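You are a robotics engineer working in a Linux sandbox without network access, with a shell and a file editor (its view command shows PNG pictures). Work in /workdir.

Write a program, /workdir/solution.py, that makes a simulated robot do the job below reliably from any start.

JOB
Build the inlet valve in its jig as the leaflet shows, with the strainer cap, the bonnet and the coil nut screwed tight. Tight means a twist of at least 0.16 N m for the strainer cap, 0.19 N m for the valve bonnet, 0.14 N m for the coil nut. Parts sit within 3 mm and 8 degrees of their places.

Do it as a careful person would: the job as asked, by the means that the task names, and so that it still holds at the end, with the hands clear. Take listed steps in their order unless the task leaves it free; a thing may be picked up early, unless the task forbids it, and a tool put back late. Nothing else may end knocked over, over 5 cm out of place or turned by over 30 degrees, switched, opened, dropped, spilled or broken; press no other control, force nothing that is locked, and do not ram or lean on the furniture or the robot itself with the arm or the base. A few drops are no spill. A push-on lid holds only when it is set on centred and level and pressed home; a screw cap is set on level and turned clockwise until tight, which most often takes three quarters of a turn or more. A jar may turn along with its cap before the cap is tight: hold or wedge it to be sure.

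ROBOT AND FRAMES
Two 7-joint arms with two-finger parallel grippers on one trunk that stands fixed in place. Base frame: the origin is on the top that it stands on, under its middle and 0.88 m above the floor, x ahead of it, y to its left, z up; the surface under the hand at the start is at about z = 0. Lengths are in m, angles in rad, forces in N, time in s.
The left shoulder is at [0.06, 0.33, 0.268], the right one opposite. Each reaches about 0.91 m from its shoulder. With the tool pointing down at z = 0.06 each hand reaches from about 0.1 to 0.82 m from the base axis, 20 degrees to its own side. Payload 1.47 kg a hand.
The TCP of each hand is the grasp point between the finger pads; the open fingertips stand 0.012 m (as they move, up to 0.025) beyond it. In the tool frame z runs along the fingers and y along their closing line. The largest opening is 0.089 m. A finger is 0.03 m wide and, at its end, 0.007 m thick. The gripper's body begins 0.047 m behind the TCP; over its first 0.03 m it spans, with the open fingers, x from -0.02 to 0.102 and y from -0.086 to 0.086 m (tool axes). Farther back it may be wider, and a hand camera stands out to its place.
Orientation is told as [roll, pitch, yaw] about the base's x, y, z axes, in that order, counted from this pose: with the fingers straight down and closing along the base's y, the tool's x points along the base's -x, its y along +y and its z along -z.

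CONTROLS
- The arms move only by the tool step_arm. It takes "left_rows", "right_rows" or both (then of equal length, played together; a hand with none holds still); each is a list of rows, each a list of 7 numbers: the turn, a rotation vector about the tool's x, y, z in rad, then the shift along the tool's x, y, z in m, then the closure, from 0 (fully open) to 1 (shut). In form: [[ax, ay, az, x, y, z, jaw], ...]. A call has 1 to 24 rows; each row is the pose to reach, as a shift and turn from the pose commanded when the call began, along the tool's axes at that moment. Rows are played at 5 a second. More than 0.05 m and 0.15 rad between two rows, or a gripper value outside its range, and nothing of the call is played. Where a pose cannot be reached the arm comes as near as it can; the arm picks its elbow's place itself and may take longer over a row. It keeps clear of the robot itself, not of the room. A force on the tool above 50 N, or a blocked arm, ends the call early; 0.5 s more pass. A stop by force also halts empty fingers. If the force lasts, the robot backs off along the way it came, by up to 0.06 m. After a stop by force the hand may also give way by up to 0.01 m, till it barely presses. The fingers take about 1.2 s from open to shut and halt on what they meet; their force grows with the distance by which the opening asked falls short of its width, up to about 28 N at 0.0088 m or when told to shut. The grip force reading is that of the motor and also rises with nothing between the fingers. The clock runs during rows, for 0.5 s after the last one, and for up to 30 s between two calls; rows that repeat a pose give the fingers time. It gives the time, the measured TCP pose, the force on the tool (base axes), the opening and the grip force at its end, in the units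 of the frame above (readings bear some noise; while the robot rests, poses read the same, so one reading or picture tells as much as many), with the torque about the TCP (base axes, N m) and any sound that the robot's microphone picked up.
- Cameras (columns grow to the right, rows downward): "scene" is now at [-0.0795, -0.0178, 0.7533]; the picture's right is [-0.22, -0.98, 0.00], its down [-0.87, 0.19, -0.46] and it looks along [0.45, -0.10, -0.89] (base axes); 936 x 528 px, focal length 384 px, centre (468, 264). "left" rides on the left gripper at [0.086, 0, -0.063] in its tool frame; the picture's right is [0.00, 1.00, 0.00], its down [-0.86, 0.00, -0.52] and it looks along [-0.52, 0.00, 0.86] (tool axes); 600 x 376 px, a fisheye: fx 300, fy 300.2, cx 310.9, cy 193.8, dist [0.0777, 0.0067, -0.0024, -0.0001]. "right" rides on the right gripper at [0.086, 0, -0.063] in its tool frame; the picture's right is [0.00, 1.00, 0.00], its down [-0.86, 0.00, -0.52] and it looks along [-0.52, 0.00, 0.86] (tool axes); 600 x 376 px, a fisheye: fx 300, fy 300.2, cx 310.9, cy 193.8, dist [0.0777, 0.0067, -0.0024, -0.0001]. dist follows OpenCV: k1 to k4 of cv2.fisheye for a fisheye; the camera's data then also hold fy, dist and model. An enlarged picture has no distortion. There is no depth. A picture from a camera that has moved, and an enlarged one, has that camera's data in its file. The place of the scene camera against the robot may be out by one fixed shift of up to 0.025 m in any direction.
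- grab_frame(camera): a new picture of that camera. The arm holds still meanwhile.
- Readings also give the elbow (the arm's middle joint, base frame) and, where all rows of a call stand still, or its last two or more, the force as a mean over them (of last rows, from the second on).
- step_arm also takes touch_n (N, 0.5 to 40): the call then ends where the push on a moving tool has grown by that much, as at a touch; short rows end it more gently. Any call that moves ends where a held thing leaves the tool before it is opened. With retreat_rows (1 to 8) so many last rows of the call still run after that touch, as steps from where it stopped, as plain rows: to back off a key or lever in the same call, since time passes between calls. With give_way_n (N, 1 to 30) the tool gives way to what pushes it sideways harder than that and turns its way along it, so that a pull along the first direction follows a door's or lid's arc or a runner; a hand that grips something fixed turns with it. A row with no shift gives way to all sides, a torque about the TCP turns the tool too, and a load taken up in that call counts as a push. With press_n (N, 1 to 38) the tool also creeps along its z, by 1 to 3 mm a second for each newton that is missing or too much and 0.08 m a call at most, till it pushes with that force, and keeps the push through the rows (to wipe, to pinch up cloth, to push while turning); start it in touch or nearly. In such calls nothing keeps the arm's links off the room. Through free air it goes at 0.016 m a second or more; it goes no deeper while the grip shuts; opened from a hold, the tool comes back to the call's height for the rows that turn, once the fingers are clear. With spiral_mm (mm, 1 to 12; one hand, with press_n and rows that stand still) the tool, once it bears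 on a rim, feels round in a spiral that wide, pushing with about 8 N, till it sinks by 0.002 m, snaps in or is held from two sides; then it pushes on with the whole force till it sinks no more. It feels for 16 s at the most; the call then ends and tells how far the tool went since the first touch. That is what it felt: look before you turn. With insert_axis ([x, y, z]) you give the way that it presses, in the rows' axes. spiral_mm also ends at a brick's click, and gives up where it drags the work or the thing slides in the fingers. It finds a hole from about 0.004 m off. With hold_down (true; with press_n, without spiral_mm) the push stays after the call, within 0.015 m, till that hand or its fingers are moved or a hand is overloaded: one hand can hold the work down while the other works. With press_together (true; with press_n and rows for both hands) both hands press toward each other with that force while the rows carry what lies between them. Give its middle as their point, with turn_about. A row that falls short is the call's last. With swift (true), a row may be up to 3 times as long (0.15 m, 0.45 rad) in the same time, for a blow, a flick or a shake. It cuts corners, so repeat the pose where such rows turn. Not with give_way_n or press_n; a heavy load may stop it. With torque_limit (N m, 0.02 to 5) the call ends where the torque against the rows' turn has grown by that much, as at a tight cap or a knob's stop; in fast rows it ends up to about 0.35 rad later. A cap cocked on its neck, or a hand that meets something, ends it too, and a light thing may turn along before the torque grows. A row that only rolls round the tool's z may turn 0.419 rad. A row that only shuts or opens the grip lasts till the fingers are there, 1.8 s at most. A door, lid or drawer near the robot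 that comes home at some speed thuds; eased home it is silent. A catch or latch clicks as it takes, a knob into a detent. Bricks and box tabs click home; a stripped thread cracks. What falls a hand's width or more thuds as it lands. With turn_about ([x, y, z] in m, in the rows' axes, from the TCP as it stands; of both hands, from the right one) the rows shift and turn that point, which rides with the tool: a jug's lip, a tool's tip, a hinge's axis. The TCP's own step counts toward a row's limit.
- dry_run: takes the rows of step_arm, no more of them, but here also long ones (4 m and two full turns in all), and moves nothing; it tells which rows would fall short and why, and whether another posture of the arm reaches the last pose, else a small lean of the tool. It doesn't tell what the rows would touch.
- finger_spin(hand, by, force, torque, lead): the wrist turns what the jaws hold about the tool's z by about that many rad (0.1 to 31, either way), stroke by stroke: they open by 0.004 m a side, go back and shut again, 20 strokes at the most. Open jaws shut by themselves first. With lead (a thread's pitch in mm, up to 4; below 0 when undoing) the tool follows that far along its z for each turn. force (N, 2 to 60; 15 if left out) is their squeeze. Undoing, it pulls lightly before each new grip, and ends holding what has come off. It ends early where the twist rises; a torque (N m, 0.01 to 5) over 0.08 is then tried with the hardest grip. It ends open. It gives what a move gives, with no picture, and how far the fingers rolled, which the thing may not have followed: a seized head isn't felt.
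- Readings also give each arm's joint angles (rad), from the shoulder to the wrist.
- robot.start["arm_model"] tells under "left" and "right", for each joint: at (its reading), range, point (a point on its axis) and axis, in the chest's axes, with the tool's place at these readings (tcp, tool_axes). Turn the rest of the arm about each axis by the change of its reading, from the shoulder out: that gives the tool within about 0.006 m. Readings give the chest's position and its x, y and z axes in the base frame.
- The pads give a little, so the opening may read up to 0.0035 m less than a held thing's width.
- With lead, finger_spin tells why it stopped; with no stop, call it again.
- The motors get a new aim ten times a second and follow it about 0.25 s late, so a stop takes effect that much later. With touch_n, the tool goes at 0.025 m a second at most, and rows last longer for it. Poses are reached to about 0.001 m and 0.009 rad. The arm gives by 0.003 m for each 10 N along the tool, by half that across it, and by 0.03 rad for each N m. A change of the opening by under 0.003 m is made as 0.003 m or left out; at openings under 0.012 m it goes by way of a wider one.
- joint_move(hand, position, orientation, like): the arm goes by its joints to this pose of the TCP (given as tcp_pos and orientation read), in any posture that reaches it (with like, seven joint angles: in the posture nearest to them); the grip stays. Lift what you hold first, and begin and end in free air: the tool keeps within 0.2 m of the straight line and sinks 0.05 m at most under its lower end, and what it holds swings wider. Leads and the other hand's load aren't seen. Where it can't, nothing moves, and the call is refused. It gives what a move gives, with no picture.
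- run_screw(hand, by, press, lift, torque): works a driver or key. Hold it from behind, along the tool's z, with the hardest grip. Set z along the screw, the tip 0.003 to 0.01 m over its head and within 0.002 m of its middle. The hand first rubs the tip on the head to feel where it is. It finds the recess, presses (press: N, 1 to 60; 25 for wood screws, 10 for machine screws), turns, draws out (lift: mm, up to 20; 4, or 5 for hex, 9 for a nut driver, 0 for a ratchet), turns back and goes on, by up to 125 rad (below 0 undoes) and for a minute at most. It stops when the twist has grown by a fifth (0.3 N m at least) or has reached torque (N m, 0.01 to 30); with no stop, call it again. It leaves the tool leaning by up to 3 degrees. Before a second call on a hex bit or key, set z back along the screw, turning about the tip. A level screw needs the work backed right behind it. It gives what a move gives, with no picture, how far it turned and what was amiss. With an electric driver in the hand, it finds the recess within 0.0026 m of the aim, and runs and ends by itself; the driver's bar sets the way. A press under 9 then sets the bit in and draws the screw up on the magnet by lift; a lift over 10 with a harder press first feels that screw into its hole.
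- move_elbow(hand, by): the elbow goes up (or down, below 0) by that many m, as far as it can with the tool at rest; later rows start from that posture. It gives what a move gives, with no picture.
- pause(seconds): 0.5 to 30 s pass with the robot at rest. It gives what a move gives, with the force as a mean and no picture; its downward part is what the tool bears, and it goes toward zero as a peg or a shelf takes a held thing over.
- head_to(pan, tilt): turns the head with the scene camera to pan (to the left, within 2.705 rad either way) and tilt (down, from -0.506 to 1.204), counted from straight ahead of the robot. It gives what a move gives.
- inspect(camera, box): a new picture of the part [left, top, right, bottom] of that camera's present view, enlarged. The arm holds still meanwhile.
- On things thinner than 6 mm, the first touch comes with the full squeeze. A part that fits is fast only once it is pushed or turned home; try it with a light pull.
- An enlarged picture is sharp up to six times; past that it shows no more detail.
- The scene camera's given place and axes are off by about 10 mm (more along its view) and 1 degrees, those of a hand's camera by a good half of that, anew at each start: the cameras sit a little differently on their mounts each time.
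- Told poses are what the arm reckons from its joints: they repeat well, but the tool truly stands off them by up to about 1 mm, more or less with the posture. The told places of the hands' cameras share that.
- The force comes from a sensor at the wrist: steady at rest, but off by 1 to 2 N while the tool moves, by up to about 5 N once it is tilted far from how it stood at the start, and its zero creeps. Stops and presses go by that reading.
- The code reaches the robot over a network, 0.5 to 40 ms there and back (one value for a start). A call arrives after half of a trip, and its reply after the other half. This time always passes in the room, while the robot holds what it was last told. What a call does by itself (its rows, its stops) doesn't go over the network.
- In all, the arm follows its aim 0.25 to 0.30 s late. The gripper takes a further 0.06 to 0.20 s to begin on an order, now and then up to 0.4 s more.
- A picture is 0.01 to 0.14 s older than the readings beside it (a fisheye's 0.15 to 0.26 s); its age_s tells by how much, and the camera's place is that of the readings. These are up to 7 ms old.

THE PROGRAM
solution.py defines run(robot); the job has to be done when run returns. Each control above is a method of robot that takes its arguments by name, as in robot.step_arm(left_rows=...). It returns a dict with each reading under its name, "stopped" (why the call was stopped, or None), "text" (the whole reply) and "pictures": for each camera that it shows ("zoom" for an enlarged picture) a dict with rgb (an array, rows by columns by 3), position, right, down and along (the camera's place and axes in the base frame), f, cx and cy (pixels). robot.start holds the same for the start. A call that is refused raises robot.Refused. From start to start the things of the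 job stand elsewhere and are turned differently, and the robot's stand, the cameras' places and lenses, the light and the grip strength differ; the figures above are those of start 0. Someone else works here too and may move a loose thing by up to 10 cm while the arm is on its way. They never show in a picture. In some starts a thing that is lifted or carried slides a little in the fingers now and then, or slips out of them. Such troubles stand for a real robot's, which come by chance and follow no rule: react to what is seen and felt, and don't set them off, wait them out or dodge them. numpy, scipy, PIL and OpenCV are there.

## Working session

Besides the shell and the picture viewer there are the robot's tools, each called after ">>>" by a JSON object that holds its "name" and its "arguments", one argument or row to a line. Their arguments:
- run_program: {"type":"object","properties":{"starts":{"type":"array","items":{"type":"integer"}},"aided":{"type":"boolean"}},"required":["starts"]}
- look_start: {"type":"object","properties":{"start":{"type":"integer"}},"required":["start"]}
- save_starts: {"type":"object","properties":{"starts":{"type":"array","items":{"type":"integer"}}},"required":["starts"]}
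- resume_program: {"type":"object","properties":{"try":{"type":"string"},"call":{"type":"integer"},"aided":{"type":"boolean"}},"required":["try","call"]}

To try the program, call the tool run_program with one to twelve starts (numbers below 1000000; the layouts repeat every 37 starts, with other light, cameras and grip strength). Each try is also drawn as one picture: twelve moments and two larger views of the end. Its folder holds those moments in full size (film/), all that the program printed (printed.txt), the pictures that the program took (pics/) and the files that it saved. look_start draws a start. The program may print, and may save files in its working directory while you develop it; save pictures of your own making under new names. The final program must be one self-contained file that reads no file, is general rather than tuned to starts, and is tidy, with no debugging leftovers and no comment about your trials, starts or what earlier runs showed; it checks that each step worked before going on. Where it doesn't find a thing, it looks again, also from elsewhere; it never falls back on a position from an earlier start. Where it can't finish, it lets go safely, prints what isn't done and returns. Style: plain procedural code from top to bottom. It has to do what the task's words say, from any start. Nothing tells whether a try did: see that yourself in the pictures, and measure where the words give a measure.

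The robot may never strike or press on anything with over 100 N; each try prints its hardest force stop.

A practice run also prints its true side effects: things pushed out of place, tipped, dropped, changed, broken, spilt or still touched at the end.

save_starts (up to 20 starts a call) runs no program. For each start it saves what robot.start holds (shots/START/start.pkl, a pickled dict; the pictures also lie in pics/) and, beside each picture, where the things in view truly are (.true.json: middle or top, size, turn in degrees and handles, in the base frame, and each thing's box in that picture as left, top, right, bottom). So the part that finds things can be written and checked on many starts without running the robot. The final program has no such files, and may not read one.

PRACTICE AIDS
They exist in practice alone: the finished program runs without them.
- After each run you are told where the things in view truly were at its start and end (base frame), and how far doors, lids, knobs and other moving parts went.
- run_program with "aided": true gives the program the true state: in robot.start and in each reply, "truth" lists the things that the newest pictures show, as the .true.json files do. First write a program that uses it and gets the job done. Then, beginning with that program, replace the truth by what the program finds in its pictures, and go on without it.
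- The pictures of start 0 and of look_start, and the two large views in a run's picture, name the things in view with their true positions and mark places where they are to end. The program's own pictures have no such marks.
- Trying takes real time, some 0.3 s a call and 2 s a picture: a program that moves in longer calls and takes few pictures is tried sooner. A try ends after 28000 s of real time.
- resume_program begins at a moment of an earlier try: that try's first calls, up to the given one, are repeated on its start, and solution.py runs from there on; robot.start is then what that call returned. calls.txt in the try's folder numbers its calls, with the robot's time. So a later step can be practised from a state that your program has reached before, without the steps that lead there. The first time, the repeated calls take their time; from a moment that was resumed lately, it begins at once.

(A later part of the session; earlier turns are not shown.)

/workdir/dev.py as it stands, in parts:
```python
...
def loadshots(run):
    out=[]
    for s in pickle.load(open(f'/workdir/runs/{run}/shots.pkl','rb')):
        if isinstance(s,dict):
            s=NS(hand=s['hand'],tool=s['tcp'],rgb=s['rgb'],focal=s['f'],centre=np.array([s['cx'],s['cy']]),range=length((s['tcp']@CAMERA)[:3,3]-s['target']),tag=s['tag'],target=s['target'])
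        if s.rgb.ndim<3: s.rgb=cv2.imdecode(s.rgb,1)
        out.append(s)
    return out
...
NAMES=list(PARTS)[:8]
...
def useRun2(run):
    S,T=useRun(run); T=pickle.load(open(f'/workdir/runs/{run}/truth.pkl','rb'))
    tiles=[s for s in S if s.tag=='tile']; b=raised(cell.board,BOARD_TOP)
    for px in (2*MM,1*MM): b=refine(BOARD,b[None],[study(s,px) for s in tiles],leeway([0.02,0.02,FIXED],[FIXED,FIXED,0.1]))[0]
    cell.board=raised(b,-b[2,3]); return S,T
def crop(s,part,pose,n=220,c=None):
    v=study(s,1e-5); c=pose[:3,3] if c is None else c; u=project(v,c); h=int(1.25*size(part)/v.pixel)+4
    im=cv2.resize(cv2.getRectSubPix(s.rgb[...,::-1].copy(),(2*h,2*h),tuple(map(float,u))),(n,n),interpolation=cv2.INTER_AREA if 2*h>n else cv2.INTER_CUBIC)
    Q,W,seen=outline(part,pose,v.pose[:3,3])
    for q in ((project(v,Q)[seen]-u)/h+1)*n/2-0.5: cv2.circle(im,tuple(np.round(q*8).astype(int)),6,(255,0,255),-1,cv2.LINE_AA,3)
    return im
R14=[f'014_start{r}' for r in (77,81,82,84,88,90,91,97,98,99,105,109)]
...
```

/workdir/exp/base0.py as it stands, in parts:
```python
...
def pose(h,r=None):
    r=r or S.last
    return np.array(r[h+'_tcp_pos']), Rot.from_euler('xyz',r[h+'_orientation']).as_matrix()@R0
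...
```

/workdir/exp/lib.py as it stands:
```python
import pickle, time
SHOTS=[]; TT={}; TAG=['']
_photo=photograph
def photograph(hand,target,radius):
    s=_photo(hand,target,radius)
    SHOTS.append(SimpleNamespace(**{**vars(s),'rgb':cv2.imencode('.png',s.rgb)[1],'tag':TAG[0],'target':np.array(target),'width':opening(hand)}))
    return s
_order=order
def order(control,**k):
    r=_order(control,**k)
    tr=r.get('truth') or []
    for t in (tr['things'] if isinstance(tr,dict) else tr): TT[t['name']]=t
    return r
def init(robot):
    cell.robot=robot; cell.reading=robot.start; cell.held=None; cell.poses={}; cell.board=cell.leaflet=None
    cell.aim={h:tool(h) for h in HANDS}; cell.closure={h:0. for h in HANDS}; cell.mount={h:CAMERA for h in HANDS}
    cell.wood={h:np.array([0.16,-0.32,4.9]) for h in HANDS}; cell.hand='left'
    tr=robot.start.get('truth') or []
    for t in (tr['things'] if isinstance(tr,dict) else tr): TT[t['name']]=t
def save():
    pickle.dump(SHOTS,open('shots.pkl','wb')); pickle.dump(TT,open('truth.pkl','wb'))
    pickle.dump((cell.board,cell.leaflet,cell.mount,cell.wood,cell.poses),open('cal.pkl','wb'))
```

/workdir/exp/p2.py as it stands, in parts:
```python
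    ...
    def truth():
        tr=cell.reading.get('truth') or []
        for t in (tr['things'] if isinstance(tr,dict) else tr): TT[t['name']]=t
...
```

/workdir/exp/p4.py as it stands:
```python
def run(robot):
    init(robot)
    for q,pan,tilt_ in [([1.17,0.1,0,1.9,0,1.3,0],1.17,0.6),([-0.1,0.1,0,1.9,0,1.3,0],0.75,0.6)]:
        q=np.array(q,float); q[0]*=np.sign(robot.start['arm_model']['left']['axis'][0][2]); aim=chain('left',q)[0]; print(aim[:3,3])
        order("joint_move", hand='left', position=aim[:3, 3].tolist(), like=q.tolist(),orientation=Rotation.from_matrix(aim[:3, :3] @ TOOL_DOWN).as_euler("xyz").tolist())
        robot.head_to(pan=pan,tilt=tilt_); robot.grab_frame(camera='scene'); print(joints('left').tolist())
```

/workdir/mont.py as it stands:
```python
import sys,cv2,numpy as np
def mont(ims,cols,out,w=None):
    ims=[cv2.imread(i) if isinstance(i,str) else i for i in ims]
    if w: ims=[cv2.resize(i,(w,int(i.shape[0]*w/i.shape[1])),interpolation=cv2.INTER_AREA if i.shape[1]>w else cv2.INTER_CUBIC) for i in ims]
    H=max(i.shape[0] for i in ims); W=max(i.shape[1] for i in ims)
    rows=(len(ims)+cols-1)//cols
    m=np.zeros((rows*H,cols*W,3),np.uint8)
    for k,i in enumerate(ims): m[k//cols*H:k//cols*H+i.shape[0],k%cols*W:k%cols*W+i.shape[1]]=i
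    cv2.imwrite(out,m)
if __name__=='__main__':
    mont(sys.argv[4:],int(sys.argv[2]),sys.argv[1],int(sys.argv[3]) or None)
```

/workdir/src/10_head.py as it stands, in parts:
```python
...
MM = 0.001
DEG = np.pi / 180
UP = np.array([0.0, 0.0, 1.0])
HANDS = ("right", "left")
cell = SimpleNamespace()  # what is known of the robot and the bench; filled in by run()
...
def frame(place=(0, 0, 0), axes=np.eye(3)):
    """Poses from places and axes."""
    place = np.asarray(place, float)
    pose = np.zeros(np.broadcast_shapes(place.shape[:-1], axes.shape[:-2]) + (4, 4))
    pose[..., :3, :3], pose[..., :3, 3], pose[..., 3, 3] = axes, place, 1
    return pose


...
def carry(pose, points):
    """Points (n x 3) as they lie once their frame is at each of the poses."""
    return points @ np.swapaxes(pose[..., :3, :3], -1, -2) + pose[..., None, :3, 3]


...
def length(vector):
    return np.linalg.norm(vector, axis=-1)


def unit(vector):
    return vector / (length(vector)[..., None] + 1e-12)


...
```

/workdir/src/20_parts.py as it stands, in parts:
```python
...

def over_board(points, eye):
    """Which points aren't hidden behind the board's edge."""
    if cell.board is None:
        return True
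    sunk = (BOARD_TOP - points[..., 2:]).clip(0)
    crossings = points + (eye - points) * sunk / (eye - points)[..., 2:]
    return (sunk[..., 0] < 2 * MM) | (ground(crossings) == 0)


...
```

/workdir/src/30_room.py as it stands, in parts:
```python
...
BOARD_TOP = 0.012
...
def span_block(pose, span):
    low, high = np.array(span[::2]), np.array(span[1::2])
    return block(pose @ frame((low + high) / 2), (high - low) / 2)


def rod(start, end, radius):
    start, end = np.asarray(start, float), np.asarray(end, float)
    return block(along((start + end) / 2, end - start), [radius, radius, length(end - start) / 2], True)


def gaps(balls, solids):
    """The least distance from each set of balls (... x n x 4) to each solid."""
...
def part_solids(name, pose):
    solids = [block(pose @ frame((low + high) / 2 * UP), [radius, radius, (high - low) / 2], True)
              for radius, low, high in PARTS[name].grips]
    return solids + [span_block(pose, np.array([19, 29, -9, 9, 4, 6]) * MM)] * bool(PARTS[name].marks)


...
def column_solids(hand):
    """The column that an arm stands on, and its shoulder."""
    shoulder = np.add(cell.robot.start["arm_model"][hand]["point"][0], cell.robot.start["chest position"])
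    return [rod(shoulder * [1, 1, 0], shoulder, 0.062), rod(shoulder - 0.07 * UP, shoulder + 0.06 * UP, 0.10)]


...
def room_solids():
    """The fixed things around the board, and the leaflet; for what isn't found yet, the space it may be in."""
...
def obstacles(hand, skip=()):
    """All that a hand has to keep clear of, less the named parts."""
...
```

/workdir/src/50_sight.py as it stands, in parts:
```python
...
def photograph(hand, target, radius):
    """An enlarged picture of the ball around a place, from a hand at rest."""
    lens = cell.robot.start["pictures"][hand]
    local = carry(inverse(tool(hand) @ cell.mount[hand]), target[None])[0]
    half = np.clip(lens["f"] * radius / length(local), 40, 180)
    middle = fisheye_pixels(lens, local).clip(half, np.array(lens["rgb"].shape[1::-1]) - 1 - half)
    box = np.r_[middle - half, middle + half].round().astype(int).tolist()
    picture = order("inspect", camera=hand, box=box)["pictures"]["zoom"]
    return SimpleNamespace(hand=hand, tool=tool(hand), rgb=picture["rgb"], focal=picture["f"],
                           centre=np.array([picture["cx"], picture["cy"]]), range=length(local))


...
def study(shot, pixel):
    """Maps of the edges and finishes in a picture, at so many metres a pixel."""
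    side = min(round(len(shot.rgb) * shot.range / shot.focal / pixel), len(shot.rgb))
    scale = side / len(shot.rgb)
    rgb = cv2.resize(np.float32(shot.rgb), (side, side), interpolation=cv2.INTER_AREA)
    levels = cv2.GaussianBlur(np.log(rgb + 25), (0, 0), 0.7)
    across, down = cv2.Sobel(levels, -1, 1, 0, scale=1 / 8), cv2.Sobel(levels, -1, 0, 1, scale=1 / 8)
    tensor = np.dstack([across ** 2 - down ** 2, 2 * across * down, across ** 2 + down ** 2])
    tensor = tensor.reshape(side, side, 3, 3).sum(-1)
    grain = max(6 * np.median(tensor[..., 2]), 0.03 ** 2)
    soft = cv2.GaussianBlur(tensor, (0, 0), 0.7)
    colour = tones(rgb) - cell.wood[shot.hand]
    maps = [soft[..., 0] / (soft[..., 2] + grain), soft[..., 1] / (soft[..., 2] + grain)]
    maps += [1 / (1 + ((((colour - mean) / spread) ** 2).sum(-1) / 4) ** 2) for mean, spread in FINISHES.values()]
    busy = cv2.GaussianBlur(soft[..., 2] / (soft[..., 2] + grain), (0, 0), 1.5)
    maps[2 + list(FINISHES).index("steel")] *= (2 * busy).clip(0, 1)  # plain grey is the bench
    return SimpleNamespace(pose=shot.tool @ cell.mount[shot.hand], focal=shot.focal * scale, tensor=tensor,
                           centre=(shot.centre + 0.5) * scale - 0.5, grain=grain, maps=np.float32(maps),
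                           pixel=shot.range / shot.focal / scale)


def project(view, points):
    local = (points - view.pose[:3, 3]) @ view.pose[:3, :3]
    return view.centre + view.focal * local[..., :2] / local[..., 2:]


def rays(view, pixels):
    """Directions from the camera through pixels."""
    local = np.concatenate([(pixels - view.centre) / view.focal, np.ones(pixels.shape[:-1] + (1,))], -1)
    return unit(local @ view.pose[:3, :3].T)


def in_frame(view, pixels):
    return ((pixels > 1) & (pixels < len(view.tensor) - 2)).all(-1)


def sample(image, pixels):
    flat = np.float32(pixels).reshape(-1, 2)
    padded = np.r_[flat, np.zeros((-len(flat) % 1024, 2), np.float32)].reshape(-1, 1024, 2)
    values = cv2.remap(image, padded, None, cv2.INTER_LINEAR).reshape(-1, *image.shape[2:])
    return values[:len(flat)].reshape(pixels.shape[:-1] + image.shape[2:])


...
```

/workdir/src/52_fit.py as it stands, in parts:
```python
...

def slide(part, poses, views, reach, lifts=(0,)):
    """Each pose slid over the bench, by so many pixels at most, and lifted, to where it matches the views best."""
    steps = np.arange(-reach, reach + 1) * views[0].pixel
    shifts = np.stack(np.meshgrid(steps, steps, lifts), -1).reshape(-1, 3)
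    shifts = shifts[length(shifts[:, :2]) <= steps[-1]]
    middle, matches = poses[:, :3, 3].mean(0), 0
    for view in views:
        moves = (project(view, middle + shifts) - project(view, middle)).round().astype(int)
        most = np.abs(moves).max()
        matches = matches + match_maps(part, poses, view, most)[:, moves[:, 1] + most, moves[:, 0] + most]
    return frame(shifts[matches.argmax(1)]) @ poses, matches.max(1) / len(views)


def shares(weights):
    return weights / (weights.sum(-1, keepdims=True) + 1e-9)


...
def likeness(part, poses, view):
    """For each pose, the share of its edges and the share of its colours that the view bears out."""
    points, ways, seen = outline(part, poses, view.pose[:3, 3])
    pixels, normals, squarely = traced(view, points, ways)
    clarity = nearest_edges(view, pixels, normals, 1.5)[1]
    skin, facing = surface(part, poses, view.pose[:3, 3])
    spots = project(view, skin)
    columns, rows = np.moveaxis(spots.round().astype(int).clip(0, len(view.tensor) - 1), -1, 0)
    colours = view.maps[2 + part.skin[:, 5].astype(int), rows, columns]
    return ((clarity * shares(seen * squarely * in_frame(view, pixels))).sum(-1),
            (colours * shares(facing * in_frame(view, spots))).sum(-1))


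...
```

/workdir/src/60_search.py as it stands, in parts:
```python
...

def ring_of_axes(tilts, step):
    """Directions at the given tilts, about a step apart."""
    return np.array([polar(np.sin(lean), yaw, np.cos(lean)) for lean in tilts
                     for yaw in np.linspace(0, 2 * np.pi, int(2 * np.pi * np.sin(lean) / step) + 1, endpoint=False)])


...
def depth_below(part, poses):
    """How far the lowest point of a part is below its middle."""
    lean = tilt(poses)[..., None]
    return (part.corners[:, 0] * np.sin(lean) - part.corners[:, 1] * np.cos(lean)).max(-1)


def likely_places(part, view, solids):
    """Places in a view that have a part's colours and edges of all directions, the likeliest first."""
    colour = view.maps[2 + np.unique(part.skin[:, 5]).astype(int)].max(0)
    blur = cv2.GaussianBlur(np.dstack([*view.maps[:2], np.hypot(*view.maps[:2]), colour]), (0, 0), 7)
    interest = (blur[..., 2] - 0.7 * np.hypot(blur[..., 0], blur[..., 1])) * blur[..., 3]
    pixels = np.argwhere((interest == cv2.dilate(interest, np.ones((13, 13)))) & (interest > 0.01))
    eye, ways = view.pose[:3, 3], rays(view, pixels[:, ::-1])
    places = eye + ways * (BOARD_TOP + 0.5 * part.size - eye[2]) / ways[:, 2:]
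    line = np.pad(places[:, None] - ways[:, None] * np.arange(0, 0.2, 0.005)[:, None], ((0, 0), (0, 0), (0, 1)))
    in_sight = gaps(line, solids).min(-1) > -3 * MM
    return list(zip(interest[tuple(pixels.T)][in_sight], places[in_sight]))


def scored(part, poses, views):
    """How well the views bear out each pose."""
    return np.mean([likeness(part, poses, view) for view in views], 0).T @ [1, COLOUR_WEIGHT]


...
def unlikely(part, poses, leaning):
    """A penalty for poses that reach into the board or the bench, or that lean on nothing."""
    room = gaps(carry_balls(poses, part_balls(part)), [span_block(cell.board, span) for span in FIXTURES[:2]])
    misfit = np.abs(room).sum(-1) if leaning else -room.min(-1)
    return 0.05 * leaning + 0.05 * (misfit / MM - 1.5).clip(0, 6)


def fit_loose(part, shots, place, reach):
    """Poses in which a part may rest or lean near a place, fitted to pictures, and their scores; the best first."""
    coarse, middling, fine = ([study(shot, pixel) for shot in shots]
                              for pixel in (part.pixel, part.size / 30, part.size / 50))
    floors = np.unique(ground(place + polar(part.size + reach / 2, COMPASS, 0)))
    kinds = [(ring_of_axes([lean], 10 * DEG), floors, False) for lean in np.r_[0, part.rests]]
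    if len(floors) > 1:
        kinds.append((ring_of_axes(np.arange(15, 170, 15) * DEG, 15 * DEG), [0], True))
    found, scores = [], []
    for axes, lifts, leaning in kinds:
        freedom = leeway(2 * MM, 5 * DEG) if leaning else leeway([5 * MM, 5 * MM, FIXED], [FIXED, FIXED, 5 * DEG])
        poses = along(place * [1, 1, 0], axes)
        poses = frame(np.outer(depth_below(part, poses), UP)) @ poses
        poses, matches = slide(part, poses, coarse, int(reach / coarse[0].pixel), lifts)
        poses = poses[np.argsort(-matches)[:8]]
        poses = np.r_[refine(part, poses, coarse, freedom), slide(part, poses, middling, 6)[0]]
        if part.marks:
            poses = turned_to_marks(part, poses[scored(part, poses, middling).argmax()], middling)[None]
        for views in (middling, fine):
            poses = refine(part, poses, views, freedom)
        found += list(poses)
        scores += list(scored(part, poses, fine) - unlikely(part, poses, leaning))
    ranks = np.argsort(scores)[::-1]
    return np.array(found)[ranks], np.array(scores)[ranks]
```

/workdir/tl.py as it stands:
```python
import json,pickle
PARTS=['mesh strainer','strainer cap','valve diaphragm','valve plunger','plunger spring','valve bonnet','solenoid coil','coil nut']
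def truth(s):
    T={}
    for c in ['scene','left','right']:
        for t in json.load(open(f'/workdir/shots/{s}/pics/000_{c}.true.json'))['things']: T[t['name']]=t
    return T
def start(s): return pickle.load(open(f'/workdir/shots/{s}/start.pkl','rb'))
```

```bash
cd /workdir; python3 - <<'E'
s=open('src/50_sight.py').read()
s=s.replace("centre=np.array([picture[\"cx\"], picture[\"cy\"]]), range=length(local))","centre=np.array([picture[\"cx\"], picture[\"cy\"]]), range=length(local), views={})")
s=s.replace('''    scale = side / len(shot.rgb)
    rgb =''','''    if side not in shot.views:
        shot.views[side] = view_at(shot, side)
    shot.views[side].pose = shot.tool @ cell.mount[shot.hand]
    return shot.views[side]


def view_at(shot, side):
    scale = side / len(shot.rgb)
    rgb =''')
s=s.replace('''    return SimpleNamespace(pose=shot.tool @ cell.mount[shot.hand], focal=shot.focal * scale, tensor=tensor,
                           centre=(shot.centre + 0.5) * scale - 0.5, grain=grain, maps=np.float32(maps),
                           pixel=shot.range / shot.focal / scale)''','''    return SimpleNamespace(focal=shot.focal * scale, centre=(shot.centre + 0.5) * scale - 0.5, tensor=tensor,
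                           pixel=shot.range / shot.focal / scale, grain=grain, maps=np.float32(maps))''')
open('src/50_sight.py','w').write(s)
s=open('dev.py').read()
s=s.replace("        out.append(s)","        s.views={}; out.append(s)")
open('dev.py','w').write(s)
s=open('exp/lib.py').read()
s=s.replace("'tag':TAG[0]","'views':{},'tag':TAG[0]")
open('exp/lib.py','w').write(s)
s=open('src/60_search.py').read()
a=s.index('def likely_places'); b=s.index('def scored')
s=s[:a]+s[b:]+'''

def likely_places(part, shot, solids):
    """Places in a picture that have a part's colours and edges of all directions, with how much so."""
    view = study(shot, max(part.size / 15, 0.6 * MM))
    eye = view.pose[:3, 3]

    def in_sight(pixels):
        ways = rays(view, pixels)
        places = eye + ways * (BOARD_TOP + 0.5 * part.size - eye[2]) / ways[..., 2:]
        line = places[..., None, :] - ways[..., None, :] * np.geomspace(0.001, 0.25, 14)[:, None]
        return places, gaps(np.concatenate([line, 0 * line[..., :1]], -1), solids).min(-1) > -2 * MM

    side = len(view.tensor)
    grid = np.stack(np.meshgrid(*[(np.arange(48) + 0.5) * side / 48] * 2), -1)
    free = cv2.resize(np.float32(in_sight(grid)[1]), (side, side))
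    colour = view.maps[2 + np.unique(part.skin[:, 5]).astype(int)].max(0)
    layers = np.dstack([*view.maps[:2], np.hypot(*view.maps[:2]), colour]) * free[..., None]
    blur = cv2.GaussianBlur(layers, (0, 0), 0.4 * part.size / view.pixel)
    interest = (blur[..., 2] - 0.7 * np.hypot(blur[..., 0], blur[..., 1])) * blur[..., 3]
    pixels = np.argwhere((interest == cv2.dilate(interest, np.ones((19, 19)))) & (interest > 0.01))
    places, seen = in_sight(pixels[:, ::-1])
    return [(value, place, shot) for value, place in zip(interest[tuple(pixels.T)][seen], places[seen])]


def spot(name, shots):
    """Poses of what looks like a part in pictures of the bench, and their scores; the best first."""
    part, solids = PARTS[name], obstacles(cell.hand, [name])
    places = sorted((place for shot in shots for place in likely_places(part, shot, solids)), key=lambda row: -row[0])
    found = []
    for _, place, shot in places[:SUSPECTS]:
        poses, scores = fit_loose(part, [shot], place, 0.8 * part.size + 3 * MM)
        found.append((scores[0], poses[0]))
    return sorted(found, key=lambda row: -row[0])
'''
s=s.replace('''def ring_of_axes''','''SUSPECTS = 10
PLAINEST_FIRST = ("coil nut", "valve diaphragm", "valve bonnet", "solenoid coil", "strainer cap", "mesh strainer",
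                  "valve plunger", "plunger spring")


def ring_of_axes''',1)
open('src/60_search.py','w').write(s)
E
cat > t8.py <<'E'
from dev import *
from multiprocessing import Pool
cv2.setNumThreads(1)
def job(run):
    S,T=useRun2(run); tiles=[s for s in S if s.tag=='tile']; cell.hand='right'; o=[]; t=time.time(); T0=tl.truth(int(run.split('start')[1])%37); ims=[]
    for name in PLAINEST_FIRST:
        part=PARTS[name]; cs=[np.array(X[name]['centre']) for X in (T,T0) if name in X]
        near=lambda p,r: min(length(p[:2]-c[:2]) for c in cs)<r
        L=sorted((p for s in tiles for p in likely_places(part,s,obstacles('right',[name]))),key=lambda r:-r[0])
        rank=[i for i,p in enumerate(L) if near(p[1],part.size)][:1]
        F=spot(name,tiles); good=[f[0] for f in F if near(f[1][:3,3],0.6*part.size)]; bad=[f[0] for f in F if not near(f[1][:3,3],1.2*part.size)]
        g,b=max(good+[0]),max(bad+[0]); cell.poses[name]=F[0][1]
        o.append(f"{name.split()[1][:4]} r{rank[0] if rank else '-'} {g*100:.0f}/{b*100:.0f}{'!!' if b>g-0.03 else ''}")
        if b>g-0.03:
            for p in (F[0][1],frame(cs[0])):
                s=min(tiles,key=lambda s:length(s.target[:2]-p[:2,3])); ims.append(crop(s,part,p,n=160))
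    return run[9:]+' '+'|'.join(o)+f' {time.time()-t:.0f}s',ims
if __name__=='__main__':
    ims=[]
    for o,i in Pool(2).imap(job,R14+[f'013_start{r}' for r in (37,41,53,57,60,65)]): print(o,flush=True); ims+=i
    if ims: mont(ims,10,'pics/a.png')
E
OMP_NUM_THREADS=1 python3 t8.py
```

```text
77 nut r0 108/44|diap r0 108/53|bonn r2 98/45|coil r0 111/53|cap r0 110/64|stra r0 99/62|plun r14 0/71!!|spri r6 89/95!! 28s
81 nut r0 103/55|diap r0 104/58|bonn r1 72/60|coil r1 103/76|cap r0 115/76|stra r0 112/73|plun r18 0/91!!|spri r9 76/88!! 30s
82 nut r0 110/52|diap r0 106/90|bonn r2 94/53|coil r0 104/71|cap r0 114/70|stra r1 75/67|plun r20 0/84!!|spri r2 91/100!! 26s
84 nut r0 109/42|diap r- 0/71!!|bonn r0 93/62|coil r0 93/70|cap r0 127/75|stra r18 0/56!!|plun r19 0/75!!|spri r4 94/84 28s
88 nut r0 103/45|diap r0 89/61|bonn r2 91/58|coil r0 113/68|cap r0 120/74|stra r0 98/71|plun r13 0/82!!|spri r6 95/112!! 28s
90 nut r0 107/44|diap r0 105/69|bonn r1 84/58|coil r0 54/69!!|cap r0 110/52|stra r- 0/58!!|plun r10 0/79!!|spri r15 0/86!! 28s
91 nut r0 70/45|diap r0 93/51|bonn r3 90/59|coil r0 107/54|cap r0 89/71|stra r2 85/62|plun r23 0/78!!|spri r5 98/79 29s
97 nut r0 105/59|diap r0 105/58|bonn r3 76/65|coil r0 104/61|cap r0 87/54|stra r0 112/67|plun r13 0/84!!|spri r10 0/92!! 31s
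98 nut r0 83/49|diap r0 105/62|bonn r2 68/45|coil r0 94/55|cap r0 84/85!!|stra r1 101/63|plun r15 0/73!!|spri r3 89/101!! 29s
99 nut r0 108/52|diap r0 105/60|bonn r0 101/50|coil r0 110/83|cap r0 111/73|stra r8 96/67|plun r2 85/82!!|spri r8 88/84 31s
105 nut r0 110/47|diap r0 109/50|bonn r1 94/62|coil r0 64/55|cap r0 114/73|stra r6 101/65|plun r13 0/83!!|spri r5 85/93!! 30s
109 nut r0 82/58|diap r0 63/73!!|bonn r2 107/54|coil r0 111/53|cap r0 113/100|stra r14 0/71!!|plun r37 0/73!!|spri r- 77/86!! 30s
37 nut r0 89/52|diap r0 99/61|bonn r2 89/50|coil r0 108/65|cap r0 81/52|stra r2 71/69!!|plun r0 89/66|spri r2 86/87!! 29s
41 nut r0 78/42|diap r0 120/58|bonn r0 109/74|coil r0 67/57|cap r0 117/54|stra r5 106/63|plun r18 0/101!!|spri r8 85/89!! 28s
53 nut r0 104/50|diap r0 99/52|bonn r1 81/68|coil r0 56/58!!|cap r0 109/49|stra r- 0/63!!|plun r5 93/76|spri r7 102/85 29s
57 nut r0 103/47|diap r0 104/91|bonn r2 91/68|coil r0 105/54|cap r0 93/86|stra r0 91/68|plun r3 105/91|spri r9 101/83 34s
60 nut r0 97/61|diap r0 97/86|bonn r5 64/79!!|coil r0 102/76|cap r1 96/76|stra r0 107/64|plun r18 0/80!!|spri r10 0/89!! 32s
65 nut r0 110/52|diap r- 0/60!!|bonn r3 81/70|coil r0 108/88|cap r0 116/65|stra r5 93/63|plun r0 92/66|spri r6 93/89 31s
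```

```bash
cd /workdir; cat > t9.py <<'E'
from dev import *
ims=[]
for run in ('014_start109',):
    S,T=useRun2(run); tiles=[s for s in S if s.tag=='tile']; cell.hand='right'
    for n in NAMES:
        if n not in('valve plunger','plunger spring','valve bonnet'): cell.poses[n]=frame(T[n]['centre'])
    part=PARTS['valve plunger']
    L=sorted((p for s in tiles for p in likely_places(part,s,obstacles('right'))),key=lambda r:-r[0])
    for s in tiles:
        im=s.rgb[...,::-1].copy(); v=study(s,1e-5)
        for i,p in enumerate(L[:40]):
            if p[2] is s: cv2.putText(im,str(i),tuple(project(v,p[1]).astype(int)),0,0.8,(255,0,255),2)
        ims.append(im)
mont(ims,3,'pics/a.png',520)
E
python3 t9.py
```

```text
(no output)
```

View /workdir/pics/a.png

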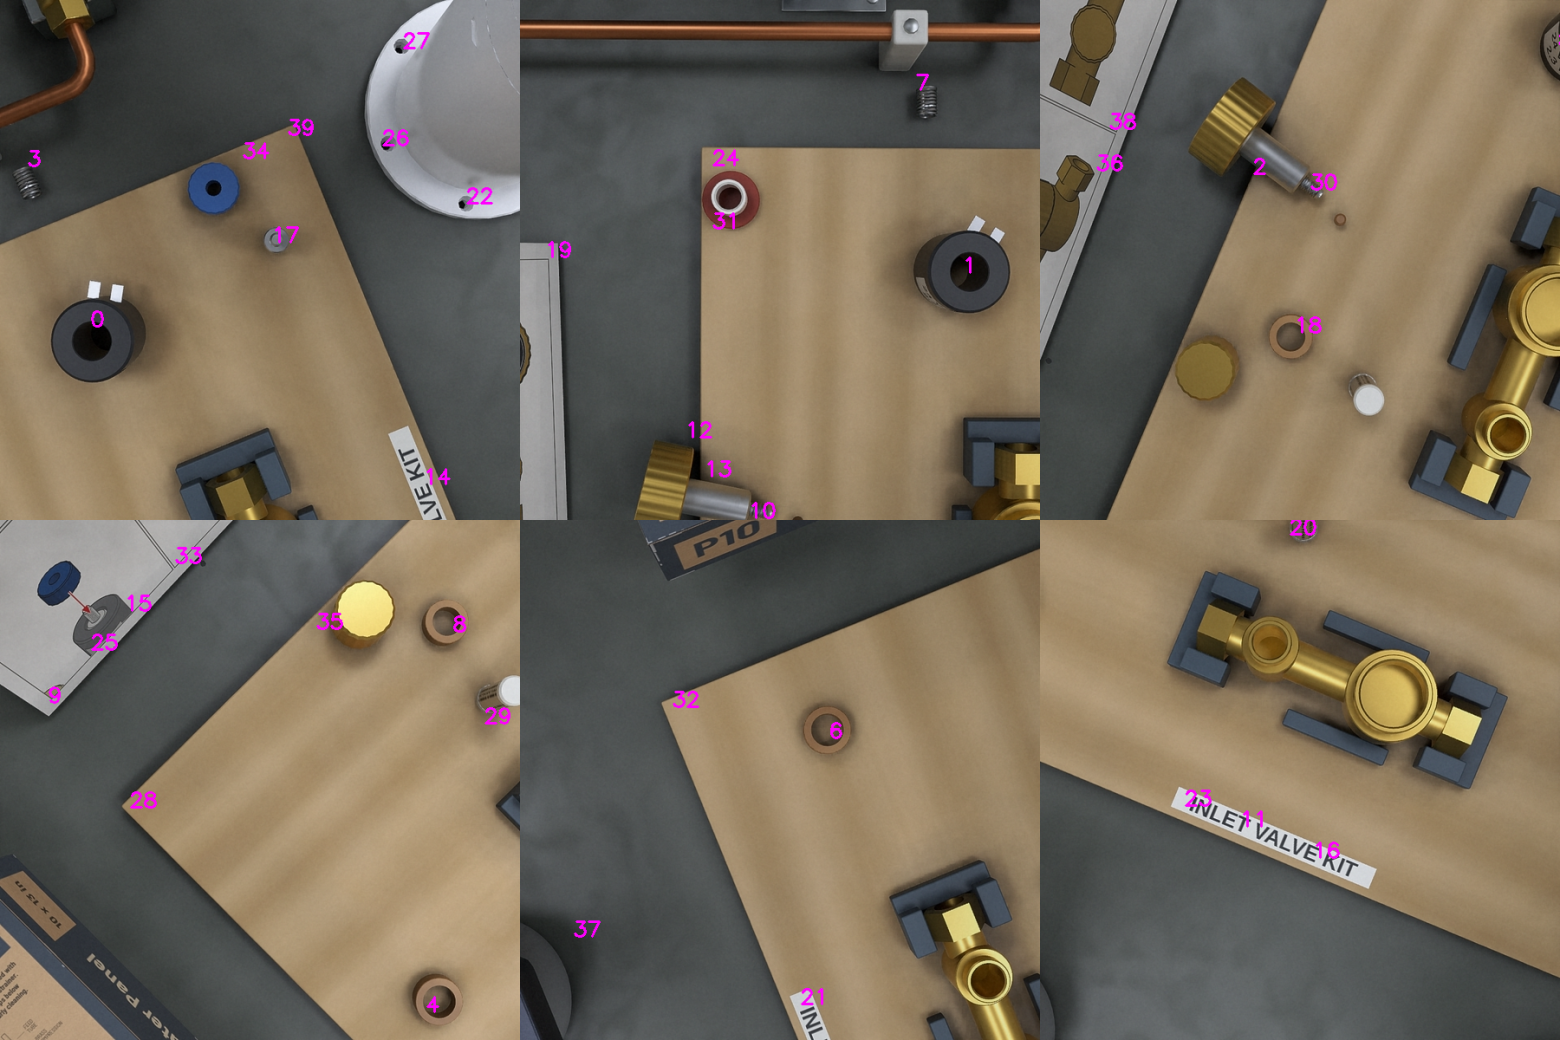

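```bash
cd /workdir; python3 - <<'E'
s=open('src/52_fit.py').read()
s=s.replace('''def slide(part, poses, views, reach, lifts=(0,)):
    """Each pose slid over the bench, by so many pixels at most, and lifted, to where it matches the views best."""''','''def slide(part, poses, views, reach):
    """Each pose slid over the bench, by so many pixels at most, to where it matches the views best."""''').replace("np.meshgrid(steps, steps, lifts)","np.meshgrid(steps, steps, 0)")
open('src/52_fit.py','w').write(s)
s=open('src/60_search.py').read()
s=s.replace("if leaning else -room.min(-1)","if leaning else np.abs(room.min(-1))")
s=s.replace('''    kinds = [(ring_of_axes([lean], 10 * DEG), floors, False) for lean in np.r_[0, part.rests]]''','''    kinds = [(ring_of_axes([lean], 10 * DEG), floor, False) for lean in np.r_[0, part.rests] for floor in floors]''')
s=s.replace("15 * DEG), [0], True))","15 * DEG), 0, True))").replace("for axes, lifts, leaning in kinds","for axes, floor, leaning in kinds")
s=s.replace("np.outer(depth_below(part, poses), UP)","np.outer(floor + depth_below(part, poses), UP)").replace(", int(reach / coarse[0].pixel), lifts)",", int(reach / coarse[0].pixel))")
a=s.index('def likely_places')
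s=s[:a]+'''def likely_places(part, shot, solids):
    """Places in a picture that have a part's colours and edges of all directions, with how much so."""
    view = study(shot, max(part.radius / 12, 0.6 * MM))
    eye, side = view.pose[:3, 3], len(view.tensor)

    def places(pixels):
        ways = rays(view, pixels)
        return eye + ways * (BOARD_TOP + 0.5 * part.size - eye[2]) / ways[..., 2:]

    grid = places(np.stack(np.meshgrid(*[(np.arange(60) + 0.5) * side / 60] * 2), -1))[..., None, :]
    lines = grid + unit(eye - grid) * np.r_[-0.01, 0, np.geomspace(0.006, 0.25, 12)][:, None]
    free = gaps(np.concatenate([lines, 0 * lines[..., :1]], -1), solids).min(-1) > 2 * MM
    colour = view.maps[2 + np.unique(part.skin[:, 5]).astype(int)].max(0) * view.foreign
    layers = np.dstack([*view.maps[:2], np.hypot(*view.maps[:2]), colour])
    layers *= cv2.resize(np.float32(free), (side, side))[..., None]
    blur = cv2.GaussianBlur(layers, (0, 0), 0.7 * part.radius / view.pixel)
    interest = (blur[..., 2] - 0.7 * np.hypot(blur[..., 0], blur[..., 1])) * blur[..., 3]
    pixels = np.argwhere((interest == cv2.dilate(interest, np.ones((25, 25)))) & (interest > 0.01))
    return [(value, place, shot) for value, place in zip(interest[tuple(pixels.T)], places(pixels[:, ::-1]))]


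def spot(name, shots):
    """Poses of what looks like a part in pictures of the bench, and their scores; the best first."""
    part, solids = PARTS[name], in_the_picture(name)
    places = sorted((place for shot in shots for place in likely_places(part, shot, solids)), key=lambda row: -row[0])
    found = []
    for _, place, shot in places[:SUSPECTS]:
        poses, scores = fit_loose(part, [shot], place, 0.8 * part.size + 3 * MM)
        found.append((scores[0], poses[0]))
    return sorted(found, key=lambda row: -row[0])


def in_the_picture(name):
    """What stands on the board and the bench besides a part."""
    solids = room_solids()[2:] + [rod(-UP, UP, 0.06)]
    for hand in HANDS:
        solids += column_solids(hand)
    return solids + [solid for other, pose in cell.poses.items() if other != name for solid in part_solids(other, pose)]
'''
open('src/60_search.py','w').write(s)
s=open('src/50_sight.py').read()
s=s.replace("grain=grain, maps=np.float32(maps))","grain=grain, maps=np.float32(maps),\n                           foreign=(length(colour[..., :2]) / 0.08 - 1).clip(0, 1))")
open('src/50_sight.py','w').write(s)
s=open('src/30_room.py').read()
s=s.replace("rod(shoulder * [1, 1, 0], shoulder, 0.062)","rod(shoulder * [1, 1, 0], shoulder, 0.064)")
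open('src/30_room.py','w').write(s)
E
sed -i "s/obstacles('right',\[name\])/in_the_picture(name)/" t8.py; OMP_NUM_THREADS=1 python3 t8.py
```

```text
77 nut r0 108/46|diap r0 108/54|bonn r0 98/48|coil r0 111/50|cap r0 110/0|stra r9 95/72|plun r8 99/81|spri r8 88/87!! 46s
81 nut r0 103/55|diap r0 104/77|bonn r0 105/54|coil r0 103/76|cap r0 115/48|stra r0 112/74|plun r10 0/83!!|spri r3 85/88!! 44s
82 nut r0 110/47|diap r0 106/59|bonn r2 94/50|coil r0 104/58|cap r0 114/0|stra r9 101/81|plun r4 108/88|spri r5 90/85 42s
84 nut r0 109/48|diap r0 106/110!!|bonn r1 99/61|coil r0 93/70|cap r0 127/46|stra r9 0/79!!|plun r6 0/87!!|spri r6 94/90 45s
88 nut r0 104/50|diap r0 91/82|bonn r2 94/71|coil r0 113/57|cap r0 120/0|stra r11 0/71!!|plun r5 112/88|spri r5 95/112!! 42s
90 nut r0 107/43|diap r0 105/55|bonn r2 102/64|coil r0 54/65!!|cap r0 110/38|stra r17 0/64!!|plun r8 123/80|spri r5 109/85 46s
91 nut r0 101/48|diap r0 93/97!!|bonn r2 96/49|coil r1 107/53|cap r0 89/39|stra r13 0/66!!|plun r13 0/80!!|spri r3 99/87 45s
97 nut r0 105/59|diap r0 105/60|bonn r2 93/78|coil r0 104/58|cap r0 104/49|stra r0 112/77|plun r1 105/84|spri r9 72/88!! 47s
98 nut r0 111/45|diap r0 105/57|bonn r2 99/80|coil r0 105/69|cap r0 85/0|stra r6 101/69|plun r3 100/85|spri r5 88/86!! 50s
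99 nut r0 108/50|diap r0 105/64|bonn r0 101/62|coil r0 110/83|cap r0 111/80|stra r12 0/70!!|plun r4 89/76|spri r4 85/89!! 50s
105 nut r0 110/53|diap r0 109/51|bonn r0 94/68|coil r0 113/53|cap r0 114/57|stra r9 101/66|plun r8 99/89|spri r5 85/88!! 48s
109 nut r0 111/47|diap r0 110/95|bonn r0 107/70|coil r0 111/57|cap r0 113/27|stra r11 0/74!!|plun r7 104/72|spri r1 81/86!! 49s
37 nut r0 89/63|diap r0 99/98!!|bonn r0 96/68|coil r0 108/69|cap r0 107/64|stra r12 0/69!!|plun r21 0/89!!|spri r3 87/87!! 47s
41 nut r0 103/54|diap r0 120/59|bonn r0 109/74|coil r0 108/61|cap r0 117/47|stra r11 0/68!!|plun r7 98/77|spri r5 85/85!! 45s
53 nut r0 104/43|diap r0 101/58|bonn r1 100/77|coil r0 58/58!!|cap r0 109/49|stra r16 0/65!!|plun r10 0/79!!|spri r0 97/84 47s
57 nut r0 103/46|diap r0 104/63|bonn r3 98/67|coil r0 105/53|cap r0 95/45|stra r0 91/70|plun r3 79/83!!|spri r0 103/86 51s
60 nut r0 99/61|diap r0 110/80|bonn r2 93/79|coil r0 102/56|cap r0 96/53|stra r0 107/86|plun r2 102/88|spri r7 75/89!! 48s
65 nut r0 109/52|diap r1 83/103!!|bonn r4 99/68|coil r0 108/55|cap r0 119/85|stra r16 0/72!!|plun r6 92/78|spri r8 86/89!! 50s
```

```bash
cd /workdir; cat > t9.py <<'E'
from dev import *
ims=[]
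for run,name in (('014_start109','mesh strainer'),('014_start91','valve plunger'),('014_start88','plunger spring')):
    S,T=useRun2(run); tiles=[s for s in S if s.tag=='tile']; cell.hand='right'
    for n in PLAINEST_FIRST[:PLAINEST_FIRST.index(name)]:
        c=np.array(T[n]['centre']); s=min(tiles,key=lambda s:length(s.target[:2]-c[:2]))
        cell.poses[n]=fit_loose(PARTS[n],[s],c,0.012)[0][0]
    part=PARTS[name]
    L=sorted((p for s in tiles for p in likely_places(part,s,in_the_picture(name))),key=lambda r:-r[0])
    for v,p,s in L[:14]:
        P,sc=fit_loose(part,[s],p,0.8*part.size+3*MM)
        im=crop(s,part,P[0],n=120,c=p); cv2.putText(im,f'{v:.2f} {sc[0]:.2f}',(2,12),0,0.45,(0,255,255),1); ims.append(im)
mont(ims,14,'pics/a.png')
E
python3 t9.py
```

```text
(no output)
```

View /workdir/pics/a.png

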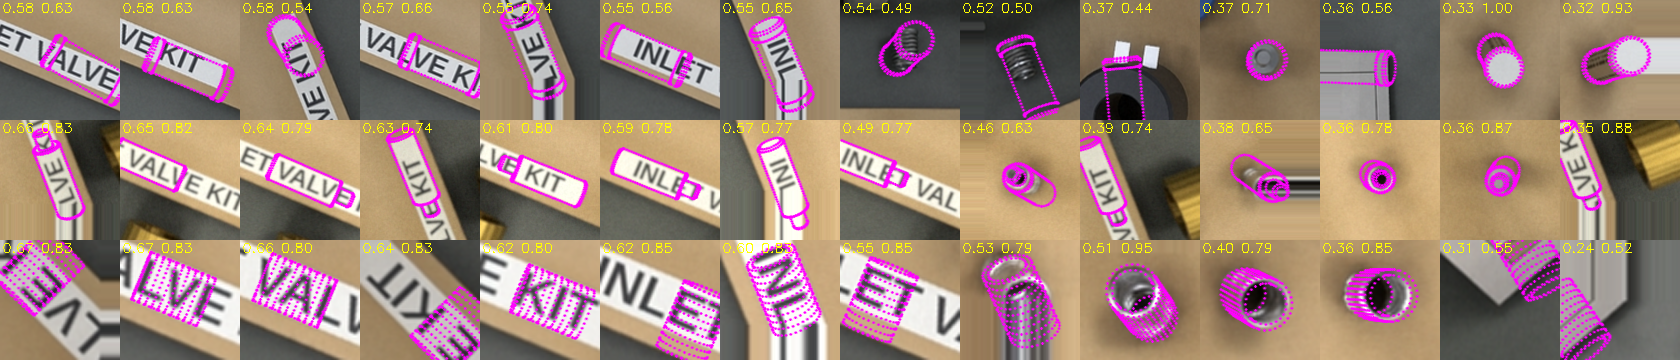

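```bash
cd /workdir; cat > t6.py <<'E'
from dev import *
for run in ('014_start109','014_start90'):
    S,T=useRun2(run); s=[s for s in S if s.tag=='tile'][5]; v=study(s,1e-5)
    x,y=np.meshgrid(np.arange(-140,-100)*MM,np.arange(-100,100)*MM,indexing='ij')
    P=carry(cell.board,np.stack([x,y,0*x+BOARD_TOP],-1).reshape(-1,3)).reshape(*x.shape,3)
    m=sample(v.foreign,project(v,P))>0.5; m[:2]=0
    print(x[m.mean(1)>0.3,0][[0,-1]],y[0,m.sum(0)>8][[0,-1]])
E
python3 t6.py
```

```text
[-0.135 -0.124] [-0.06  0.06]
[-0.135 -0.123] [-0.06   0.099]
```

```bash
cd /workdir; python3 - <<'E'
s=open('src/60_search.py').read()
a=s.index('def likely_places')
s=s[:a]+'''def clutter(name):
    """What stands on the board and the bench besides a part."""
    solids = room_solids()[2:] + [rod(-UP, UP, 0.06)] + column_solids("left") + column_solids("right")
    return solids + [solid for other, pose in cell.poses.items() if other != name for solid in part_solids(other, pose)]


def likely_places(part, shot, solids):
    """Places in a picture that have a part's colours and edges of all directions, and how much so."""
    view = study(shot, max(part.radius / 12, 0.6 * MM))
    eye, side = view.pose[:3, 3], len(view.tensor)

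    def places(pixels, height):
        ways = rays(view, pixels)
        return eye + ways * (height - eye[2]) / ways[..., 2:]

    grid = places(np.stack(np.meshgrid(*[(np.arange(80) + 0.5) * side / 80] * 2), -1), BOARD_TOP)[..., None, :]
    lines = grid + unit(eye - grid) * np.r_[0, np.geomspace(0.008, 0.25, 10)][:, None]
    lines = np.concatenate([lines, 0 * lines[..., :1]], -1)
    weight = np.where(gaps(lines, [span_block(cell.board, BOARD_LABEL)])[..., 0] > 2 * MM, 1, 0.4)
    weight = weight * (gaps(lines, solids).min(-1) > 2 * MM)
    colour = view.maps[2 + np.unique(part.skin[:, 5]).astype(int)].max(0) * view.foreign
    layers = np.dstack([*view.maps[:2], np.hypot(*view.maps[:2]), colour])
    layers *= cv2.resize(np.float32(weight), (side, side))[..., None]
    blur = cv2.GaussianBlur(layers, (0, 0), 0.7 * part.radius / view.pixel, borderType=cv2.BORDER_CONSTANT)
    interest = (blur[..., 2] - 0.7 * np.hypot(blur[..., 0], blur[..., 1])) * blur[..., 3]
    pixels = np.argwhere((interest == cv2.dilate(interest, np.ones((25, 25)))) & (interest > 0.02))
    return zip(interest[tuple(pixels.T)], places(pixels[:, ::-1], BOARD_TOP + 0.5 * part.size))


def spot(name, tiles):
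    """Places of what looks like a part in pictures of the bench; the best first."""
    part, solids, suspects, found = PARTS[name], clutter(name), [], []
    for _, place in sorted((row for tile in tiles for row in likely_places(part, tile, solids)), key=lambda row: -row[0]):
        if len(suspects) < 7 and all(length(place - other) > 1.2 * part.size for other in suspects):
            suspects.append(place)
            tile = min(tiles, key=lambda tile: length(tile.target - place))
            poses, scores = fit_loose(part, [tile], place, 0.8 * part.size + 5 * MM)
            found.append((scores[0], poses[0, :3, 3]))
    return [place for score, place in sorted(found, key=lambda row: -row[0]) if score > 0.45]
'''
s=s.replace("SUSPECTS = 10\n","BOARD_LABEL = (-0.136, -0.123, -0.06, 0.06, 0, 0.012)\n")
open('src/60_search.py','w').write(s)
s=open('src/52_fit.py').read()
s=s.replace('''    return ((clarity * shares(seen * squarely * in_frame(view, pixels))).sum(-1),
            (colours * shares(facing * in_frame(view, spots))).sum(-1))''','''    return ((clarity * shares(seen * squarely) * in_frame(view, pixels)).sum(-1),
            (colours * shares(facing) * in_frame(view, spots)).sum(-1))''')
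open('src/52_fit.py','w').write(s)
s=open('src/20_parts.py').read()
s=s.replace('''def over_board(points, eye):
    """Which points aren't hidden behind the board's edge."""
    if cell.board is None:
        return True
''','''def over_board(points, eye):
    """Which points aren't hidden behind the board's edge."""
''')
open('src/20_parts.py','w').write(s)
s=open('src/50_sight.py').read()
s=s.replace("range=length(local), views={})","target=target, range=length(local), views={})")
open('src/50_sight.py','w').write(s)
E
cat > t8.py <<'E'
from dev import *
from multiprocessing import Pool
cv2.setNumThreads(1)
def job(run):
    S,T=useRun2(run); tiles=[s for s in S if s.tag=='tile']; cell.hand='right'; o=[]; t=time.time(); T0=tl.truth(int(run.split('start')[1])%37); ims=[]
    for name in PLAINEST_FIRST:
        part=PARTS[name]; cs=[np.array(X[name]['centre']) for X in (T,T0) if name in X]
        dist=lambda p: min(length(p[:2]-c[:2]) for c in cs)
        F=spot(name,tiles); k=[i for i,p in enumerate(F) if dist(p)<0.6*part.size+0.006]
        o.append(f"{name.split()[1][:4]} {k[0]}/{len(F)} d{dist(F[k[0]])*1e3:.0f}" if k else name+' MISSED')
        c=F[k[0]] if k else cs[0]; sh=[s for s in S if s.tag==name] or [min(tiles,key=lambda s:length(s.target[:2]-c[:2]))]
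        P,sc=fit_loose(part,sh,c,0.5*part.size+0.008); cell.poses[name]=P[0] if sc[0]>0.5 else frame(c)
        if not k or k[0]>0:
            for p in (F[0] if F else cs[0],cs[0]):
                s=min(tiles,key=lambda s:length(s.target[:2]-p[:2])); ims.append(crop(s,part,frame(p),n=130))
    return run[9:]+' '+'|'.join(o)+f' {time.time()-t:.0f}s',ims
if __name__=='__main__':
    ims=[]
    for o,i in Pool(2).imap(job,R14+[f'013_start{r}' for r in (37,41,53,57,60,65)]): print(o,flush=True); ims+=i
    if ims: mont(ims,12,'pics/a.png')
E
OMP_NUM_THREADS=1 python3 t8.py
```

```text
77 nut 0/1 d2|diap 0/2 d1|bonn 0/1 d2|coil 0/3 d4|cap 0/1 d2|stra 0/3 d1|plun 0/7 d1|spri 0/7 d1 44s
81 nut 0/3 d1|diap 0/3 d1|bonn 0/3 d1|coil 0/5 d4|cap 0/1 d1|stra 0/5 d1|plun 1/5 d1|spri 0/5 d2 45s
82 nut 0/1 d1|diap 0/3 d1|bonn 0/2 d1|coil 0/5 d4|cap 0/1 d1|stra 0/6 d1|plun 0/7 d0|spri 0/7 d1 43s
84 nut 0/1 d1|diap 0/1 d1|bonn 0/1 d2|coil 0/3 d5|cap 0/1 d1|stra 0/3 d1|plun 0/5 d2|spri 0/3 d1 44s
88 nut 0/1 d1|diap 0/5 d1|bonn 0/3 d0|coil 0/4 d5|cap 0/1 d1|stra 0/6 d1|plun 0/7 d1|spri 0/7 d1 37s
90 nut 0/1 d1|diap 0/3 d1|bonn 0/2 d2|coil 0/3 d11|cap 0/1 d1|mesh strainer MISSED|plun 0/6 d1|spri 0/6 d2 34s
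91 nut 0/4 d0|diap 0/2 d0|bonn 0/2 d0|coil 0/4 d4|cap 0/1 d0|stra 0/7 d0|plun 1/7 d1|spri 0/7 d0 40s
97 nut 0/4 d1|diap 0/3 d1|bonn 0/4 d1|coil 0/5 d5|cap 0/1 d1|stra 0/7 d2|plun 0/7 d1|spri 2/6 d1 45s
98 nut 0/2 d1|diap 0/2 d0|bonn 0/2 d1|coil 0/4 d4|cap 0/1 d1|stra 0/6 d1|plun 0/6 d0|spri 0/6 d3 42s
99 nut 0/3 d2|diap 0/3 d2|bonn 0/4 d0|coil 0/5 d3|cap 0/1 d1|stra 0/5 d1|plun 0/6 d4|spri 0/6 d3 43s
105 nut 0/1 d1|diap 0/3 d0|bonn 0/1 d3|coil 0/3 d5|cap 0/1 d1|stra 0/7 d1|plun 0/7 d1|spri 0/6 d5 44s
109 nut 0/4 d1|diap 0/1 d1|bonn 0/1 d1|coil 0/5 d4|cap 0/1 d1|stra 0/7 d1|plun 0/7 d1|spri 0/7 d2 41s
37 nut 0/5 d4|diap 0/2 d1|bonn 0/2 d2|coil 0/3 d5|cap 0/1 d1|stra 0/7 d1|plun 0/7 d4|spri 0/7 d1 30s
41 nut 0/2 d0|diap 0/3 d0|bonn 0/1 d1|coil 0/5 d4|cap 0/1 d0|stra 0/4 d0|plun 0/6 d0|spri 0/5 d2 29s
53 nut 0/3 d0|diap 0/4 d1|bonn 0/3 d1|coil 0/5 d13|cap 0/1 d0|stra 0/6 d0|plun 0/7 d1|spri 0/6 d3 31s
57 nut 0/1 d1|diap 0/4 d1|bonn 0/3 d0|coil 0/3 d3|cap 0/1 d2|stra 0/7 d1|plun 2/7 d18|spri 0/7 d2 38s
60 nut 0/3 d1|diap 0/4 d1|bonn 0/3 d1|coil 0/6 d3|cap 0/1 d2|stra 0/7 d0|plun 0/6 d0|spri 1/7 d2 36s
65 nut 0/3 d1|diap 0/3 d1|bonn 0/4 d1|coil 0/5 d4|cap 0/1 d1|stra 0/6 d1|plun 1/6 d4|spri 0/6 d2 34s
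```

```bash
cd /workdir; cat > t9.py <<'E'
from dev import *
ims=[]
for run,name in (('014_start90','mesh strainer'),):
    S,T=useRun2(run); tiles=[s for s in S if s.tag=='tile']; cell.hand='right'
    for n in PLAINEST_FIRST[:PLAINEST_FIRST.index(name)]:
        cell.poses[n]=fit_loose(PARTS[n],[s for s in S if s.tag==n],np.array(T[n]['centre']),0.012)[0][0]
    part=PARTS[name]
    L=sorted(((v,p,s) for s in tiles for v,p in likely_places(part,s,clutter(name))),key=lambda r:-r[0])
    for v,p,s in L[:14]:
        im=crop(s,part,frame(p+1),n=120,c=p); cv2.putText(im,f'{v:.2f}',(2,12),0,0.45,(0,255,255),1); ims.append(im)
mont(ims,14,'pics/a.png')
E
python3 t9.py
```

```text
(no output)
```

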